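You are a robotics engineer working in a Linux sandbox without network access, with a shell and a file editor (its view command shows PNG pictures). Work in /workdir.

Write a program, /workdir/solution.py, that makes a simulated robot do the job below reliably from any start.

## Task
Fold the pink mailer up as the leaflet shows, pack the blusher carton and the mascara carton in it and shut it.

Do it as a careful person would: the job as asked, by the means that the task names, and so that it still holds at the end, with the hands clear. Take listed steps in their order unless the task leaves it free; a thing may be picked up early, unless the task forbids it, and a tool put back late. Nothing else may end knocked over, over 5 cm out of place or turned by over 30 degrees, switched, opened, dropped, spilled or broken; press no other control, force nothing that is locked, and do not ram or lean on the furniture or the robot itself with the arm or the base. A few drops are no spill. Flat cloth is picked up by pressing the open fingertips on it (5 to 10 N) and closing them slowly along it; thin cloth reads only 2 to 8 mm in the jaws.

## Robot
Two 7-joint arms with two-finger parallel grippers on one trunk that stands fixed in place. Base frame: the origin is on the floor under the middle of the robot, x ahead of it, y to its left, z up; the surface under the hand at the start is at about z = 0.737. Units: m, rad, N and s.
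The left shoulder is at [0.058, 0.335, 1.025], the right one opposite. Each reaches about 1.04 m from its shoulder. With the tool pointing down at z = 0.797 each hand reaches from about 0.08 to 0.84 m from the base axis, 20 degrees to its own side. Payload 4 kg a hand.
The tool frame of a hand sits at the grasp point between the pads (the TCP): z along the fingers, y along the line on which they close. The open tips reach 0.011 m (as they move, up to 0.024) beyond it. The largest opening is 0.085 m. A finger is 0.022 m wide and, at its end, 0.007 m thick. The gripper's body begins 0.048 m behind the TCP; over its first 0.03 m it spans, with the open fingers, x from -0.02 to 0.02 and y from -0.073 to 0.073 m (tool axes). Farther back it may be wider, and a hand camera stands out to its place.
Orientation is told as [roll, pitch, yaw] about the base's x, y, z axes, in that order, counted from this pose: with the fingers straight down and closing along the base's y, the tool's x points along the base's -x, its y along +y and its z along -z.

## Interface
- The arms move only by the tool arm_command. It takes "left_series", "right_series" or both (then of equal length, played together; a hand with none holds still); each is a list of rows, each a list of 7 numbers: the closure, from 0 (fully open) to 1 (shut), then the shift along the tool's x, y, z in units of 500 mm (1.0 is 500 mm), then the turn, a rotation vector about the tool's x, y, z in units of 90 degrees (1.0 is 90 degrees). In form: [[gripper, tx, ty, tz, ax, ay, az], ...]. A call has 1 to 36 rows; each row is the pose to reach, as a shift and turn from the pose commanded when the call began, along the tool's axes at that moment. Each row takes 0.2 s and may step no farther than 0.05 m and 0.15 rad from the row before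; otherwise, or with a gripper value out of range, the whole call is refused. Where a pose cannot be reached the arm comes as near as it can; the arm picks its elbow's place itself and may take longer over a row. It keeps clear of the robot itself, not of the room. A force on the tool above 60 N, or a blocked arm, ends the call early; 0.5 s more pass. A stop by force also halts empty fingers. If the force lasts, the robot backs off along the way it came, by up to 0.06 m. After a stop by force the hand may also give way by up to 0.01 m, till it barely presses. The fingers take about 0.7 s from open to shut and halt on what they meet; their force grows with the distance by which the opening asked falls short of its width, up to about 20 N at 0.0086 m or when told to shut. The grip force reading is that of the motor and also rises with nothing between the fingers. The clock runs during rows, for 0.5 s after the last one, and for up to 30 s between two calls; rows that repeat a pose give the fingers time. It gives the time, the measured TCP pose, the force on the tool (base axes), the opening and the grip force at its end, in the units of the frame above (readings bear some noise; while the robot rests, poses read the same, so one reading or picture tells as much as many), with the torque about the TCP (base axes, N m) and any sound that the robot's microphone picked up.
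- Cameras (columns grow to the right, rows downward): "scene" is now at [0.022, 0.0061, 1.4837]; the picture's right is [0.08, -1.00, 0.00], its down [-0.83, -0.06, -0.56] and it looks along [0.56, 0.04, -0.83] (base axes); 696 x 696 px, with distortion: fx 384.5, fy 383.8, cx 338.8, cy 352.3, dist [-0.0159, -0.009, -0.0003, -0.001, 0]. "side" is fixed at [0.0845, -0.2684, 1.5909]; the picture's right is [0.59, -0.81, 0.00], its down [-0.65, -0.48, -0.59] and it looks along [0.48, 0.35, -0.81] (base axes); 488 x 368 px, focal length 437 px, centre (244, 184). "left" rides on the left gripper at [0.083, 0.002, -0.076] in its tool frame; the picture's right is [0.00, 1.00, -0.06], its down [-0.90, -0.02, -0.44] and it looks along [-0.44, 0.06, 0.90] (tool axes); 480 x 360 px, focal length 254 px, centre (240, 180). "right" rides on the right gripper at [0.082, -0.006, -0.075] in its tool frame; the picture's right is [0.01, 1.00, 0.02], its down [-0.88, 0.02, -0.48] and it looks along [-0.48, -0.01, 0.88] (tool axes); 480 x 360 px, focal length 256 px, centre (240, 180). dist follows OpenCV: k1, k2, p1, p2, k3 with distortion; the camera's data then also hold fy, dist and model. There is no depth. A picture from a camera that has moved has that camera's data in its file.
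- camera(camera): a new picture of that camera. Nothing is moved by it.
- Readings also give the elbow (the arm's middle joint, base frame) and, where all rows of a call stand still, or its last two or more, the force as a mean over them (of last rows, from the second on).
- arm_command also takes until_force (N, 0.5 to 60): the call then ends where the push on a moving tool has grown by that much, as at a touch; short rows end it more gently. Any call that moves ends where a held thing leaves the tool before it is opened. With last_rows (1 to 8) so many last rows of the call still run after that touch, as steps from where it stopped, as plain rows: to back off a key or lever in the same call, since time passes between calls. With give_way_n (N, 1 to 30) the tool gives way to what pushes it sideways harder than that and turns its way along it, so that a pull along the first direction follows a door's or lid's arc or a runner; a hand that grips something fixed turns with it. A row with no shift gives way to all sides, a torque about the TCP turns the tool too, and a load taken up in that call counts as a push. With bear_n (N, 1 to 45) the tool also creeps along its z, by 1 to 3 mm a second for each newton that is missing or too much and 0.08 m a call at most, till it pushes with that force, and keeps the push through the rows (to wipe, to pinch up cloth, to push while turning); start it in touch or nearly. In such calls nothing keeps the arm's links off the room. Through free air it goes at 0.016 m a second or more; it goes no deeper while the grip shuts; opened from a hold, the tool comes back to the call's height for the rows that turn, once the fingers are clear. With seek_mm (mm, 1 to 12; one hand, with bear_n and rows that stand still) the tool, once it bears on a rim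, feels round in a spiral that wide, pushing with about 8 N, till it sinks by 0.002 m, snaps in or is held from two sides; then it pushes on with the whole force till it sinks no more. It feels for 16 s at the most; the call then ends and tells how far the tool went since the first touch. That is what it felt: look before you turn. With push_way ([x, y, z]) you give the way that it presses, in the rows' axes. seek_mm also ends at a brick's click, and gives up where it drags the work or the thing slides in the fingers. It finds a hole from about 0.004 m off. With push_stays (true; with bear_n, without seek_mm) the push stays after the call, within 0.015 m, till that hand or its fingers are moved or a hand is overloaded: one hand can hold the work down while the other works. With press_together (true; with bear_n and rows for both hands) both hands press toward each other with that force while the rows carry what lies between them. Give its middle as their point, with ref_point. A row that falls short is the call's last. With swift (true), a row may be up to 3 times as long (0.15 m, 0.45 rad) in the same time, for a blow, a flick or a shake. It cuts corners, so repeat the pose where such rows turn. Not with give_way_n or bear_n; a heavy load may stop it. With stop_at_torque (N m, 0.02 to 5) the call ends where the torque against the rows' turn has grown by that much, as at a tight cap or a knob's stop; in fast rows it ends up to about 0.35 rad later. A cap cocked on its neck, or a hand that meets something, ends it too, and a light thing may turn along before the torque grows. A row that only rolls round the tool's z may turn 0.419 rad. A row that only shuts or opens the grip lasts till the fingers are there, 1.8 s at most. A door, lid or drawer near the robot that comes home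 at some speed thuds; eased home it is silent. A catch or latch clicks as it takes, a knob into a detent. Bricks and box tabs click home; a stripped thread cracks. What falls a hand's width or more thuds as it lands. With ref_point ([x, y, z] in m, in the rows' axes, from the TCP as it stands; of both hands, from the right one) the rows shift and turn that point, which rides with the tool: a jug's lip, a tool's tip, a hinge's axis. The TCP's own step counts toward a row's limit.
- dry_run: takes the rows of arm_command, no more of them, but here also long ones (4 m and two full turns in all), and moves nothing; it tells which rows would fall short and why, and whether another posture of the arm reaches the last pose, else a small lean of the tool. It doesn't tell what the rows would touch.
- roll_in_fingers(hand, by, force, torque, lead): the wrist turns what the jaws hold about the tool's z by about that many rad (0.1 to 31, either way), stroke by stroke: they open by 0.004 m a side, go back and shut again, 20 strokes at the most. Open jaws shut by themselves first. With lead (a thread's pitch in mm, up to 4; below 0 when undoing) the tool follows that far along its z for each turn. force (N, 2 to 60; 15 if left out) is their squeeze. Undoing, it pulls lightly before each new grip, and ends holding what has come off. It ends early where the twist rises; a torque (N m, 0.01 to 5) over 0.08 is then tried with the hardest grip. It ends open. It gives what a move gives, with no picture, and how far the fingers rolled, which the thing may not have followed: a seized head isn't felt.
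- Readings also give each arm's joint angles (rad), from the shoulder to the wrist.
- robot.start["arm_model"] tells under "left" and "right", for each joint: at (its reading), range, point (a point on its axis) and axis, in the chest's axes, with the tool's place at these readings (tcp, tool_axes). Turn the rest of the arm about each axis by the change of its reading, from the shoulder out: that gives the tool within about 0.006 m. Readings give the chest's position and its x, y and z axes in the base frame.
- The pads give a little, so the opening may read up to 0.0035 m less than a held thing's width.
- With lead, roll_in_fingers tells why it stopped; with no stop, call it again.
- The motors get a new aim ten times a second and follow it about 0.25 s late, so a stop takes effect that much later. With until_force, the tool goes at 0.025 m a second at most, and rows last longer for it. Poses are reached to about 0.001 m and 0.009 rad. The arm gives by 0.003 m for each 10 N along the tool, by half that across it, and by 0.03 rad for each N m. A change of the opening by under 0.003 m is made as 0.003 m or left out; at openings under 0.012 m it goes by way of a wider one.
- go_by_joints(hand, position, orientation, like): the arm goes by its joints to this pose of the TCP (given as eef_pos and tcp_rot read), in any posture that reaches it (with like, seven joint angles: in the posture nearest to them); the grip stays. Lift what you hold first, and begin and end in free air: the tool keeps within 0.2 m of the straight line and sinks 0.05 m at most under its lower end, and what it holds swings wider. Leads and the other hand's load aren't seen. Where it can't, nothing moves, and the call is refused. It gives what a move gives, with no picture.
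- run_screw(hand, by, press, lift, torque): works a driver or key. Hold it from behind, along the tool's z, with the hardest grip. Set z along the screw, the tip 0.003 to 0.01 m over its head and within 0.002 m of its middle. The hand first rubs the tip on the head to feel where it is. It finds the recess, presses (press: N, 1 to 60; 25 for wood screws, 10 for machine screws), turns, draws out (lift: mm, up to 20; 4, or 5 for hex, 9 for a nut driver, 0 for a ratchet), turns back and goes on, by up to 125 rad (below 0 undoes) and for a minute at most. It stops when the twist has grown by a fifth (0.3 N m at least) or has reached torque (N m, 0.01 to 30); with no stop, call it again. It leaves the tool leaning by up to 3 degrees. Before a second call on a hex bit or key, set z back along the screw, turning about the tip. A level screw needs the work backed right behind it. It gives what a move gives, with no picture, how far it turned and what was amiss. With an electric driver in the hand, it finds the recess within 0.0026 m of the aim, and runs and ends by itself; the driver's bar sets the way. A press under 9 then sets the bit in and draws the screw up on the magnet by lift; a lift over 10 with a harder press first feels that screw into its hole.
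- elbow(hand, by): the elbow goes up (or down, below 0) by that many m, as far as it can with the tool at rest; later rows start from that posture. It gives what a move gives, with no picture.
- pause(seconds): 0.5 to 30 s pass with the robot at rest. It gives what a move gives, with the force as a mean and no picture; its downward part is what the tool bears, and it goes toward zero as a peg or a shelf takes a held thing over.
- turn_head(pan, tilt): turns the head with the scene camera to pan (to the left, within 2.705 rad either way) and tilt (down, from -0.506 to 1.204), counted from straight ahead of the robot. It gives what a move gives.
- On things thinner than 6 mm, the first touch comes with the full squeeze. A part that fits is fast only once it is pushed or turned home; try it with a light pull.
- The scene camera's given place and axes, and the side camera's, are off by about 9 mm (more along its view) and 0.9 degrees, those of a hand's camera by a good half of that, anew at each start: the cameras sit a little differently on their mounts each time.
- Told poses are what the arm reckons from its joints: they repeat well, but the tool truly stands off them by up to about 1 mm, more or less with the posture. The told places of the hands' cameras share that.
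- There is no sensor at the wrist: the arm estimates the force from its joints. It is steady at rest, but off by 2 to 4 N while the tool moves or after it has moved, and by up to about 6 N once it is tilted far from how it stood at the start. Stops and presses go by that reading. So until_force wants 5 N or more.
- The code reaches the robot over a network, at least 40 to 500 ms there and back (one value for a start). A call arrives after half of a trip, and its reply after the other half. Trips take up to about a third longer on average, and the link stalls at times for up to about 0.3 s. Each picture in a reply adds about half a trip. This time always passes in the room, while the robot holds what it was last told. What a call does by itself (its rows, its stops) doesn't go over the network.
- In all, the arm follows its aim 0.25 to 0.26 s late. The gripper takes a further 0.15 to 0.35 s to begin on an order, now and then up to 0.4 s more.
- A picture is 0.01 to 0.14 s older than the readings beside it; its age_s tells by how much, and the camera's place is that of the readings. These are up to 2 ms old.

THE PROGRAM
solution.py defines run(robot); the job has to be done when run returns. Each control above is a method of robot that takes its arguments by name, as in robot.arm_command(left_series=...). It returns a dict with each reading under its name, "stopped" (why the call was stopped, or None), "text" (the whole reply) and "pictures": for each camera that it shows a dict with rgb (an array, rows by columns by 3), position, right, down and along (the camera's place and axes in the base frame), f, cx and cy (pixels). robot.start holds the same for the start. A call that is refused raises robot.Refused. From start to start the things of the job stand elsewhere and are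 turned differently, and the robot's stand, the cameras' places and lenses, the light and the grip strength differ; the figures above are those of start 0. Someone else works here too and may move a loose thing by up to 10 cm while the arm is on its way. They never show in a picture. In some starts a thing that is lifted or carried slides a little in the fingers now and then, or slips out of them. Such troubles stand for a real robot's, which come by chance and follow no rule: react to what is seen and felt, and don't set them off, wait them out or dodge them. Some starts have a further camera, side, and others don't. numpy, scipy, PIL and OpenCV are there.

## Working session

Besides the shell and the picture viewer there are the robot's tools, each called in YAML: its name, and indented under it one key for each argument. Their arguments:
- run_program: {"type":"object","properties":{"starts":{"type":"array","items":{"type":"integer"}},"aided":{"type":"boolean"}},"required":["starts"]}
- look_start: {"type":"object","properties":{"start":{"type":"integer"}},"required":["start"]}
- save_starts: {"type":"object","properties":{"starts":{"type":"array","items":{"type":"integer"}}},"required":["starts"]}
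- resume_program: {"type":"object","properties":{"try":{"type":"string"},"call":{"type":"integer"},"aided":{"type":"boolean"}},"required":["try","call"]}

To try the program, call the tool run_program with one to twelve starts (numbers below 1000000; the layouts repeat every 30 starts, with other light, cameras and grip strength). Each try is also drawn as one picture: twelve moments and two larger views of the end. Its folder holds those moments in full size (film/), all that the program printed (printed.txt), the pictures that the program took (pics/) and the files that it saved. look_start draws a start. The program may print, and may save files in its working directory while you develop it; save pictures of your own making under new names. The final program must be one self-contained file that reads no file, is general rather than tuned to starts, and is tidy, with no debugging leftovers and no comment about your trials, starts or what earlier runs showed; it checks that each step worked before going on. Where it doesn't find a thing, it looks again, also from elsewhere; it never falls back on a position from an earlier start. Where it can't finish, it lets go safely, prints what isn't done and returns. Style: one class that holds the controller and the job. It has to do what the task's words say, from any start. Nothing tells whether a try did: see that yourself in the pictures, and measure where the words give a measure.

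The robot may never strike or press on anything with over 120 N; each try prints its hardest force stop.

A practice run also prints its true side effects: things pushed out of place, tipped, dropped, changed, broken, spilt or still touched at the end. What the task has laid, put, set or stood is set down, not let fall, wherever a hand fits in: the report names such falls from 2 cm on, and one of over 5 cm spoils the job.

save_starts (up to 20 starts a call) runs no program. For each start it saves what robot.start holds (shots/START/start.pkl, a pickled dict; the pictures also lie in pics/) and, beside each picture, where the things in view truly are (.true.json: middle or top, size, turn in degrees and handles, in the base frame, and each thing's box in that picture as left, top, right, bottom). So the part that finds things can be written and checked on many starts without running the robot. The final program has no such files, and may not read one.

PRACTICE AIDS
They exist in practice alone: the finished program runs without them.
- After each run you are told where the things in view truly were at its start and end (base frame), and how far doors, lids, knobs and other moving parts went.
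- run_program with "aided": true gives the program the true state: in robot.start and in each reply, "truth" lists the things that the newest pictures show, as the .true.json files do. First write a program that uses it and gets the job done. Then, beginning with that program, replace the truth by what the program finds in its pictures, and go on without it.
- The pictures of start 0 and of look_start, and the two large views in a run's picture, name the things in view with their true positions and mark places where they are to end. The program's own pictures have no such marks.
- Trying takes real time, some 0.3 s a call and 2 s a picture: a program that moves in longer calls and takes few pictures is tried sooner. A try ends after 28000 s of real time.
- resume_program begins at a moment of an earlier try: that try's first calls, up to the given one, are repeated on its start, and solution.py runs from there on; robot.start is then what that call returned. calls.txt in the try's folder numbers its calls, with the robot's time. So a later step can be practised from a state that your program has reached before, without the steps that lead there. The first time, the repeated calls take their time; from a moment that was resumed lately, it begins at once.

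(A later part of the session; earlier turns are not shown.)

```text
truly, at the start (base frame, m): pink mailer middle [0.433, 0.064, 0.732], turned -87.0 degrees; blusher carton middle [0.57, -0.278, 0.738], turned -91.0 degrees; pink mailer inside top [0.437, 0.064, 0.733], turned -87.0 degrees; mascara carton middle [0.579, 0.262, 0.739], turned -28.0 degrees; pink mailer right inner wall middle [0.443, -0.124, 0.732], turned to -0.0 degrees (shut 90.0, open 0.0); pink mailer right wall top middle [0.441, -0.09, 0.732], turned to -0.0 degrees (shut 90.0, open 0.0); pink mailer right outer wall middle [0.44, -0.056, 0.732], turned to -0.0 degrees (shut 90.0, open 0.0); pink mailer right back ear middle [0.52, -0.039, 0.732], turned to 0.0 degrees (shut 90.0, open 0.0); pink mailer right front ear middle [0.358, -0.047, 0.732], turned to -0.0 degrees (shut 90.0, open 0.0); pink mailer left inner wall middle [0.424, 0.253, 0.732], turned to -0.0 degrees (shut 90.0, open 0.0); pink mailer left wall top middle [0.425, 0.219, 0.732], turned to -0.0 degrees (shut 90.0, open 0.0); pink mailer left outer wall middle [0.427, 0.184, 0.732], turned to -0.0 degrees (shut 90.0, open 0.0); pink mailer left back ear middle [0.509, 0.176, 0.732], turned to 0.0 degrees (shut 90.0, open 0.0); pink mailer right lid wing middle [0.603, -0.027, 0.732], turned to 0.0 degrees (shut 90.0, open 0.0); pink mailer left front ear middle [0.346, 0.167, 0.732], turned to -0.0 degrees (shut 90.0, open 0.0); pink mailer back wall middle [0.517, 0.069, 0.732], turned to -0.0 degrees (shut 90.0, open 0.0)
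truly, at the end (base frame, m): pink mailer middle [0.462, 0.054, 0.732], turned -90.0 degrees; blusher carton middle [0.452, 0.054, 0.741], turned -90.0 degrees; pink mailer inside top [0.466, 0.054, 0.733], turned -90.0 degrees; mascara carton middle [0.497, 0.054, 0.742], turned -90.0 degrees; pink mailer left wall top middle [0.463, 0.139, 0.794], turned to 92.3 degrees (shut 90.0, open 0.0); pink mailer right wall top middle [0.461, -0.031, 0.794], turned to 94.0 degrees (shut 90.0, open 0.0); pink mailer left outer wall middle [0.463, 0.143, 0.763], turned to 89.6 degrees (shut 90.0, open 0.0); pink mailer left lid wing middle [0.464, 0.13, 0.769], turned to 93.4 degrees (shut 90.0, open 0.0); pink mailer left inner wall middle [0.463, 0.135, 0.764], turned to 87.1 degrees (shut 90.0, open 0.0); pink mailer left back ear middle [0.491, 0.139, 0.761], turned to 89.5 degrees (shut 90.0, open 0.0); pink mailer left front ear middle [0.433, 0.139, 0.762], turned to 89.4 degrees (shut 90.0, open 0.0); pink mailer right outer wall middle [0.461, -0.034, 0.763], turned to 89.6 degrees (shut 90.0, open 0.0); pink mailer right lid wing middle [0.463, -0.021, 0.769], turned to 93.8 degrees (shut 90.0, open 0.0); pink mailer right inner wall middle [0.461, -0.027, 0.763], turned to 85.3 degrees (shut 90.0, open 0.0); pink mailer right back ear middle [0.49, -0.031, 0.761], turned to 89.5 degrees (shut 90.0, open 0.0); pink mailer right front ear middle [0.432, -0.031, 0.762], turned to 89.4 degrees (shut 90.0, open 0.0)
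truly, parts that move: pink mailer right inner wall turns from 90 (shut) to 0 (open) degrees: -0 at the start, -0 to 109 on the way, 85.3 at the end; pink mailer right wall top turns from 90 (shut) to 0 (open) degrees: -0 at the start, -0 to 99.2 on the way, 94 at the end; pink mailer right outer wall turns from 90 (shut) to 0 (open) degrees: -0 at the start, -0 to 90.5 on the way, 89.6 at the end; pink mailer right back ear turns from 90 (shut) to 0 (open) degrees: 0 at the start, -49.5 to 148.7 on the way, 89.5 at the end; pink mailer right front ear turns from 90 (shut) to 0 (open) degrees: -0 at the start, -27.9 to 152.5 on the way, 89.4 at the end; pink mailer left inner wall turns from 90 (shut) to 0 (open) degrees: -0 at the start, -0 to 108.2 on the way, 87.1 at the end; pink mailer left wall top turns from 90 (shut) to 0 (open) degrees: -0 at the start, -0 to 99.1 on the way, 92.3 at the end; pink mailer left outer wall turns from 90 (shut) to 0 (open) degrees: -0 at the start, -0 to 90.4 on the way, 89.6 at the end
The mailer is folded, packed and shut.

start 138: the program ran to its end; ended at 760 s after 341 calls; force stops 0; side effects: none; picture: runs/052_start138/film.png
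truly, at the start (base frame, m): pink mailer middle [0.404, -0.059, 0.75], turned -92.0 degrees; blusher carton middle [0.593, -0.36, 0.757], turned -52.0 degrees; pink mailer inside top [0.408, -0.059, 0.752], turned -92.0 degrees; mascara carton middle [0.501, 0.312, 0.758], turned 134.0 degrees; pink mailer left inner wall middle [0.409, 0.129, 0.75], turned to -0.0 degrees (shut 90.0, open 0.0); pink mailer left wall top middle [0.408, 0.096, 0.75], turned to -0.0 degrees (shut 90.0, open 0.0); pink mailer left back ear middle [0.488, 0.046, 0.75], turned to 0.0 degrees (shut 90.0, open 0.0); pink mailer right lid wing middle [0.565, -0.164, 0.75], turned to 0.0 degrees (shut 90.0, open 0.0); pink mailer right inner wall middle [0.399, -0.248, 0.75], turned to -0.0 degrees (shut 90.0, open 0.0); pink mailer left outer wall middle [0.407, 0.061, 0.75], turned to -0.0 degrees (shut 90.0, open 0.0); pink mailer right back ear middle [0.483, -0.169, 0.75], turned to 0.0 degrees (shut 90.0, open 0.0); pink mailer left lid wing middle [0.571, 0.036, 0.75], turned to 0.0 degrees (shut 90.0, open 0.0); pink mailer right wall top middle [0.4, -0.214, 0.75], turned to -0.0 degrees (shut 90.0, open 0.0); pink mailer right outer wall middle [0.401, -0.179, 0.75], turned to -0.0 degrees (shut 90.0, open 0.0); pink mailer left front ear middle [0.325, 0.05, 0.75], turned to -0.0 degrees (shut 90.0, open 0.0); pink mailer back wall middle [0.487, -0.062, 0.75], turned to -0.0 degrees (shut 90.0, open 0.0)
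truly, at the end (base frame, m): pink mailer middle [0.435, -0.023, 0.75], turned -91.0 degrees; blusher carton middle [0.426, -0.025, 0.76], turned 89.0 degrees; pink mailer inside top [0.439, -0.023, 0.752], turned -91.0 degrees; mascara carton middle [0.47, -0.026, 0.761], turned 90.0 degrees; pink mailer left wall top middle [0.436, 0.062, 0.813], turned to 94.7 degrees (shut 90.0, open 0.0); pink mailer right wall top middle [0.434, -0.109, 0.813], turned to 94.0 degrees (shut 90.0, open 0.0); pink mailer left outer wall middle [0.436, 0.065, 0.782], turned to 89.6 degrees (shut 90.0, open 0.0); pink mailer left lid wing middle [0.437, 0.053, 0.788], turned to 90.6 degrees (shut 90.0, open 0.0); pink mailer right outer wall middle [0.434, -0.112, 0.782], turned to 89.6 degrees (shut 90.0, open 0.0); pink mailer left inner wall middle [0.436, 0.058, 0.782], turned to 84.7 degrees (shut 90.0, open 0.0); pink mailer left back ear middle [0.464, 0.061, 0.78], turned to 89.5 degrees (shut 90.0, open 0.0); pink mailer right lid wing middle [0.436, -0.1, 0.788], turned to 91.5 degrees (shut 90.0, open 0.0); pink mailer left front ear middle [0.407, 0.062, 0.781], turned to 89.4 degrees (shut 90.0, open 0.0); pink mailer right inner wall middle [0.434, -0.105, 0.782], turned to 85.3 degrees (shut 90.0, open 0.0); pink mailer right back ear middle [0.463, -0.109, 0.78], turned to 89.5 degrees (shut 90.0, open 0.0); pink mailer right front ear middle [0.405, -0.108, 0.781], turned to 89.4 degrees (shut 90.0, open 0.0)
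truly, parts that move: pink mailer left inner wall turns from 90 (shut) to 0 (open) degrees: -0 at the start, -0 to 111.5 on the way, 84.7 at the end; pink mailer left wall top turns from 90 (shut) to 0 (open) degrees: -0 at the start, -0 to 97.9 on the way, 94.7 at the end; pink mailer left back ear turns from 90 (shut) to 0 (open) degrees: 0 at the start, -52.1 to 147.8 on the way, 89.5 at the end; pink mailer right lid wing turns from 90 (shut) to 0 (open) degrees: 0 at the start, -2.7 to 157.6 on the way, 91.5 at the end; pink mailer right inner wall turns from 90 (shut) to 0 (open) degrees: -0 at the start, -0 to 110.6 on the way, 85.3 at the end; pink mailer left outer wall turns from 90 (shut) to 0 (open) degrees: -0 at the start, -0 to 90.4 on the way, 89.6 at the end; pink mailer right back ear turns from 90 (shut) to 0 (open) degrees: 0 at the start, -52.1 to 147.7 on the way, 89.5 at the end; pink mailer left lid wing turns from 90 (shut) to 0 (open) degrees: 0 at the start, 0 to 156.5 on the way, 90.6 at the end
The mailer is folded, packed and shut.

start 139: the program ran to its end; ended at 644 s after 339 calls; force stops 0; side effects: none; picture: runs/052_start139/film.png
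truly, at the start (base frame, m): pink mailer middle [0.492, 0.048, 0.741], turned -105.0 degrees; blusher carton middle [0.587, -0.292, 0.748], turned -115.0 degrees; pink mailer inside top [0.495, 0.047, 0.743], turned -105.0 degrees; mascara carton middle [0.706, 0.327, 0.749], turned -131.0 degrees; pink mailer right inner wall middle [0.443, -0.135, 0.741], turned to -0.0 degrees (shut 90.0, open 0.0); pink mailer right wall top middle [0.451, -0.102, 0.741], turned to -0.0 degrees (shut 90.0, open 0.0); pink mailer right back ear middle [0.542, -0.077, 0.741], turned to 0.0 degrees (shut 90.0, open 0.0); pink mailer right outer wall middle [0.46, -0.068, 0.741], turned to -0.0 degrees (shut 90.0, open 0.0); pink mailer right lid wing middle [0.624, -0.092, 0.741], turned to 0.0 degrees (shut 90.0, open 0.0); pink mailer left inner wall middle [0.54, 0.23, 0.741], turned to -0.0 degrees (shut 90.0, open 0.0); pink mailer left wall top middle [0.532, 0.197, 0.741], turned to -0.0 degrees (shut 90.0, open 0.0); pink mailer left front ear middle [0.441, 0.173, 0.741], turned to -0.0 degrees (shut 90.0, open 0.0); pink mailer left outer wall middle [0.523, 0.164, 0.741], turned to -0.0 degrees (shut 90.0, open 0.0); pink mailer right front ear middle [0.385, -0.035, 0.741], turned to -0.0 degrees (shut 90.0, open 0.0); pink mailer back wall middle [0.572, 0.026, 0.741], turned to -0.0 degrees (shut 90.0, open 0.0); pink mailer lid middle [0.65, 0.005, 0.741], turned to -0.0 degrees (shut 90.0, open 0.0)
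truly, at the end (base frame, m): pink mailer middle [0.524, 0.031, 0.741], turned -88.0 degrees; blusher carton middle [0.518, 0.03, 0.751], turned -88.0 degrees; pink mailer inside top [0.528, 0.032, 0.743], turned -88.0 degrees; mascara carton middle [0.559, 0.033, 0.752], turned -88.0 degrees; pink mailer right wall top middle [0.527, -0.054, 0.804], turned to 94.2 degrees (shut 90.0, open 0.0); pink mailer left wall top middle [0.521, 0.117, 0.804], turned to 92.4 degrees (shut 90.0, open 0.0); pink mailer right outer wall middle [0.527, -0.057, 0.773], turned to 89.6 degrees (shut 90.0, open 0.0); pink mailer right lid wing middle [0.528, -0.044, 0.779], turned to 93.5 degrees (shut 90.0, open 0.0); pink mailer right inner wall middle [0.527, -0.05, 0.773], turned to 85.1 degrees (shut 90.0, open 0.0); pink mailer left outer wall middle [0.521, 0.12, 0.773], turned to 89.6 degrees (shut 90.0, open 0.0); pink mailer right front ear middle [0.497, -0.055, 0.772], turned to 89.4 degrees (shut 90.0, open 0.0); pink mailer right back ear middle [0.555, -0.053, 0.771], turned to 89.5 degrees (shut 90.0, open 0.0); pink mailer left lid wing middle [0.523, 0.108, 0.779], turned to 90.1 degrees (shut 90.0, open 0.0); pink mailer left inner wall middle [0.521, 0.113, 0.773], turned to 86.9 degrees (shut 90.0, open 0.0); pink mailer left back ear middle [0.55, 0.117, 0.771], turned to 89.5 degrees (shut 90.0, open 0.0); pink mailer left front ear middle [0.492, 0.116, 0.772], turned to 89.4 degrees (shut 90.0, open 0.0)
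truly, parts that move: pink mailer right inner wall turns from 90 (shut) to 0 (open) degrees: -0 at the start, -0 to 109.2 on the way, 85.1 at the end; pink mailer right wall top turns from 90 (shut) to 0 (open) degrees: -0 at the start, -0 to 98.7 on the way, 94.2 at the end; pink mailer right back ear turns from 90 (shut) to 0 (open) degrees: 0 at the start, -47.3 to 149.3 on the way, 89.5 at the end; pink mailer right outer wall turns from 90 (shut) to 0 (open) degrees: -0 at the start, -0 to 90.4 on the way, 89.6 at the end; pink mailer right lid wing turns from 90 (shut) to 0 (open) degrees: 0 at the start, 0 to 162.1 on the way, 93.5 at the end; pink mailer left inner wall turns from 90 (shut) to 0 (open) degrees: -0 at the start, -0 to 109.9 on the way, 86.9 at the end; pink mailer left wall top turns from 90 (shut) to 0 (open) degrees: -0 at the start, -0 to 95.7 on the way, 92.4 at the end; pink mailer left front ear turns from 90 (shut) to 0 (open) degrees: -0 at the start, -27.9 to 153 on the way, 89.4 at the end
The mailer is folded, packed and shut.

start 140: the program ran to its end; ended at 703 s after 356 calls; force stops 0; side effects: none; picture: runs/052_start140/film.png
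truly, at the start (base frame, m): pink mailer middle [0.445, -0.017, 0.742], turned -101.0 degrees; blusher carton middle [0.539, -0.258, 0.748], turned -92.0 degrees; pink mailer inside top [0.449, -0.018, 0.743], turned -101.0 degrees; mascara carton middle [0.576, 0.385, 0.749], turned -165.0 degrees; pink mailer left inner wall middle [0.481, 0.168, 0.742], turned to -0.0 degrees (shut 90.0, open 0.0); pink mailer left wall top middle [0.474, 0.135, 0.742], turned to -0.0 degrees (shut 90.0, open 0.0); pink mailer right back ear middle [0.505, -0.138, 0.742], turned to 0.0 degrees (shut 90.0, open 0.0); pink mailer right inner wall middle [0.409, -0.203, 0.742], turned to -0.0 degrees (shut 90.0, open 0.0); pink mailer left outer wall middle [0.468, 0.1, 0.742], turned to -0.0 degrees (shut 90.0, open 0.0); pink mailer right wall top middle [0.416, -0.17, 0.742], turned to -0.0 degrees (shut 90.0, open 0.0); pink mailer right outer wall middle [0.422, -0.135, 0.742], turned to -0.0 degrees (shut 90.0, open 0.0); pink mailer right lid wing middle [0.588, -0.147, 0.742], turned to 0.0 degrees (shut 90.0, open 0.0); pink mailer left back ear middle [0.545, 0.073, 0.742], turned to 0.0 degrees (shut 90.0, open 0.0); pink mailer left front ear middle [0.385, 0.104, 0.742], turned to -0.0 degrees (shut 90.0, open 0.0); pink mailer back wall middle [0.527, -0.033, 0.742], turned to -0.0 degrees (shut 90.0, open 0.0); pink mailer right front ear middle [0.345, -0.108, 0.742], turned to -0.0 degrees (shut 90.0, open 0.0)
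truly, at the end (base frame, m): pink mailer middle [0.476, -0.027, 0.742], turned -92.0 degrees; pink mailer inside top [0.48, -0.027, 0.743], turned -92.0 degrees; mascara carton middle [0.511, -0.029, 0.752], turned -92.0 degrees; pink mailer left wall top middle [0.478, 0.058, 0.804], turned to 94.7 degrees (shut 90.0, open 0.0); pink mailer right wall top middle [0.474, -0.112, 0.804], turned to 94.3 degrees (shut 90.0, open 0.0); pink mailer right outer wall middle [0.474, -0.116, 0.773], turned to 89.6 degrees (shut 90.0, open 0.0); pink mailer left outer wall middle [0.478, 0.061, 0.773], turned to 89.6 degrees (shut 90.0, open 0.0); pink mailer right lid wing middle [0.476, -0.104, 0.779], turned to 91.4 degrees (shut 90.0, open 0.0); pink mailer left lid wing middle [0.48, 0.049, 0.779], turned to 92.7 degrees (shut 90.0, open 0.0); pink mailer right inner wall middle [0.474, -0.108, 0.773], turned to 85.1 degrees (shut 90.0, open 0.0); pink mailer left inner wall middle [0.478, 0.054, 0.773], turned to 84.6 degrees (shut 90.0, open 0.0); pink mailer right back ear middle [0.502, -0.113, 0.771], turned to 89.5 degrees (shut 90.0, open 0.0); pink mailer left front ear middle [0.449, 0.059, 0.772], turned to 89.4 degrees (shut 90.0, open 0.0); pink mailer left back ear middle [0.507, 0.057, 0.771], turned to 89.5 degrees (shut 90.0, open 0.0); pink mailer right front ear middle [0.445, -0.111, 0.772], turned to 89.4 degrees (shut 90.0, open 0.0); pink mailer lid middle [0.476, -0.027, 0.802], turned to 91.5 degrees (shut 90.0, open 0.0)
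truly, parts that move: pink mailer left inner wall turns from 90 (shut) to 0 (open) degrees: -0 at the start, -0 to 110.5 on the way, 84.6 at the end; pink mailer left wall top turns from 90 (shut) to 0 (open) degrees: -0 at the start, -0 to 98.8 on the way, 94.7 at the end; pink mailer right back ear turns from 90 (shut) to 0 (open) degrees: 0 at the start, -53.2 to 148.8 on the way, 89.5 at the end; pink mailer right inner wall turns from 90 (shut) to 0 (open) degrees: -0 at the start, -0 to 109.3 on the way, 85.1 at the end; pink mailer left outer wall turns from 90 (shut) to 0 (open) degrees: -0 at the start, -0 to 90.4 on the way, 89.6 at the end; pink mailer right wall top turns from 90 (shut) to 0 (open) degrees: -0 at the start, -0 to 98.8 on the way, 94.3 at the end; pink mailer right outer wall turns from 90 (shut) to 0 (open) degrees: -0 at the start, -0 to 90.4 on the way, 89.6 at the end; pink mailer right lid wing turns from 90 (shut) to 0 (open) degrees: 0 at the start, -2.5 to 158.6 on the way, 91.4 at the end
Setback: the fingers missed the mascara.
The mailer is folded, packed and shut.
```

```bash
cd /workdir && cmp solution.py /tmp/final_v3.py && echo same && rm -f v/a.png; ls -d runs/052_*; python dev/ends.py runs/052_*; ls -la v/a.png; cat dev/ends.py
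```

```text
same
runs/052_start129
runs/052_start130
runs/052_start131
runs/052_start132
runs/052_start133
runs/052_start134
runs/052_start135
runs/052_start136
runs/052_start137
runs/052_start138
runs/052_start139
runs/052_start140
-rw-r--r-- 1 agent agent 1495334 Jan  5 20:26 v/a.png
import sys,json; sys.path.insert(0,'/workdir/dev')
from vdata import *
ims=[]
def g(im): return (255*(im/max(120,np.percentile(im,99.5))).clip(0,1)**0.7).astype(np.uint8)
for d in sys.argv[1:]:
    F=sorted(glob.glob(d+'/pics/*t.png')); J=lambda f:json.load(open(f[:-4]+'.json'))
    G=[f for f in F[-16:] if 0.955<J(f)['position'][2]<0.995 and J(f)['along'][2]<-0.85 and abs(J(f)['right'][2])<0.15]
    a=cv2.resize(g(load(G[-1])['rgb'][30:270,80:400]),(240,180),interpolation=cv2.INTER_AREA); cv2.putText(a,d.split('start')[-1],(3,15),0,0.5,(255,255,0),1)
    v=dict(load(sorted(glob.glob(d+'/pics/*scene.png'))[-1]),camera='scene'); p=vec(*J(G[-1])['position'])*1000+(83,0,-205)
    c=project(v,ZERO,p[None])[0][0].astype(int)
    b=cv2.resize(g(v['rgb'][c[1]-52:c[1]+53,c[0]-70:c[0]+70]),(240,180),interpolation=cv2.INTER_CUBIC); ims+=[a,b]
sheet(ims,6)
```

View /workdir/v/a.png

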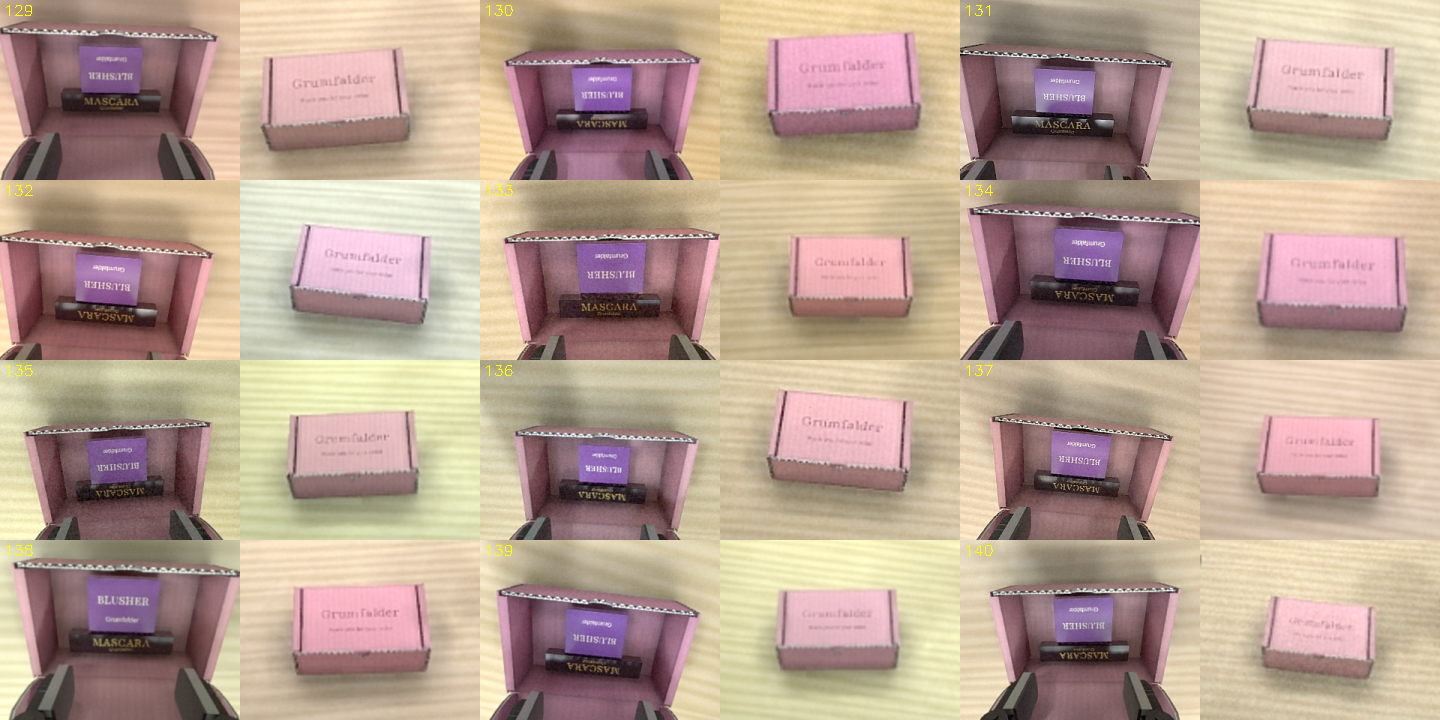

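```bash
cd /workdir && python -m py_compile solution.py && echo compiles; grep -nE "^class |^def |^import|^from" solution.py; echo ---; grep -nE "open\(|imwrite|imread|pickle|truth|\.save\(|np\.load" solution.py; echo ---; grep -n "print(" solution.py; echo ---; for s in 130 131 136 140; do echo "== $s"; cat runs/052_start$s/printed.txt | tail -8; done
```

```text
compiles
7:import re
8:from functools import partial
9:from itertools import cycle
11:import cv2
12:import numpy as np
13:from scipy.ndimage import map_coordinates
14:from scipy.spatial.transform import Rotation
35:def vec(*values):
39:def sind(angle):
43:def cosd(angle):
47:def turned(axis, angle):
52:def yawed(angle):
56:def tool(out=0.0, back=0.0, spin=0.0, yaw=0.0):
61:def tip_reach(gap):
66:def pose(point, rotation, gap, feature=(0, 0, 0)):
71:def shifted(hand_pose, u=0.0, v=0.0, z=0.0):
75:def drawn_back(hand_pose, distance):
79:def with_gap(hand_pose, gap):
84:def tip_extent(rotation, gap, direction):
89:def lowest(hand_pose):
93:def grounded(hand_pose, height):
97:def chain(start, *links):
102:def lid_point(wall, lid, along, v, inwards=0.0):
107:def flap_point(lid, fold, along, v, inwards=0.0):
111:def side_point(outer, fold, along, u):
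118:def blank_panels():
150:def box_faces(box, eye):
163:def carton_faces(carton, eye=None):
170:def camera_frame(view, mounts):
177:def lens(view):
182:def project(view, mounts, points):
196:def on_plane(view, mounts, pixels, height):
204:def outlines(view, shape, state):
209:def filled(view, polygons, scale=1):
216:def sampled(image, pixels, order=1):
220:def log_colours(view, blur=0.8):
224:def silhouette(view, polygons):
248:def edge_offsets(view, points, normals, reach):
263:def fit(views, shape, start, spreads, reaches=(14, 9, 6, 4, 3, 3)):
290:def agreement(views, shape, state):
300:def pinkness(view):
305:def mark_pink(view, state):
315:def locate_box(view, state):
334:def clear_of_hands(view, mounts, hands):
352:def calibrate(views, state):
361:def track_box(views, state, folds):
388:def clear_of_box(view, state, inside):
398:def carton_tint(view, name, inside):
406:def locate_carton(view, tint, state, name):
429:def measure_carton(view, state, name, inside=False):
446:class MailerPacker:
1263:def run(robot):
---
---
1164:            print(f"Setback: {trouble}.")
1238:            print(f"The hands could not be drawn clear: {error}.")
1258:                print(f"Stopped: {error}. Not done: {', '.join(task for task, _ in steps[index:])}.")
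1260:        print("The mailer is folded, packed and shut.")
---
== 130
Setback: the fold did not take.
The mailer is folded, packed and shut.
== 131
Setback: the carton slipped out of the fingers.
The mailer is folded, packed and shut.
== 136
Setback: the mascara is no longer where it was seen.
The mailer is folded, packed and shut.
== 140
Setback: the fingers missed the mascara.
The mailer is folded, packed and shut.
```

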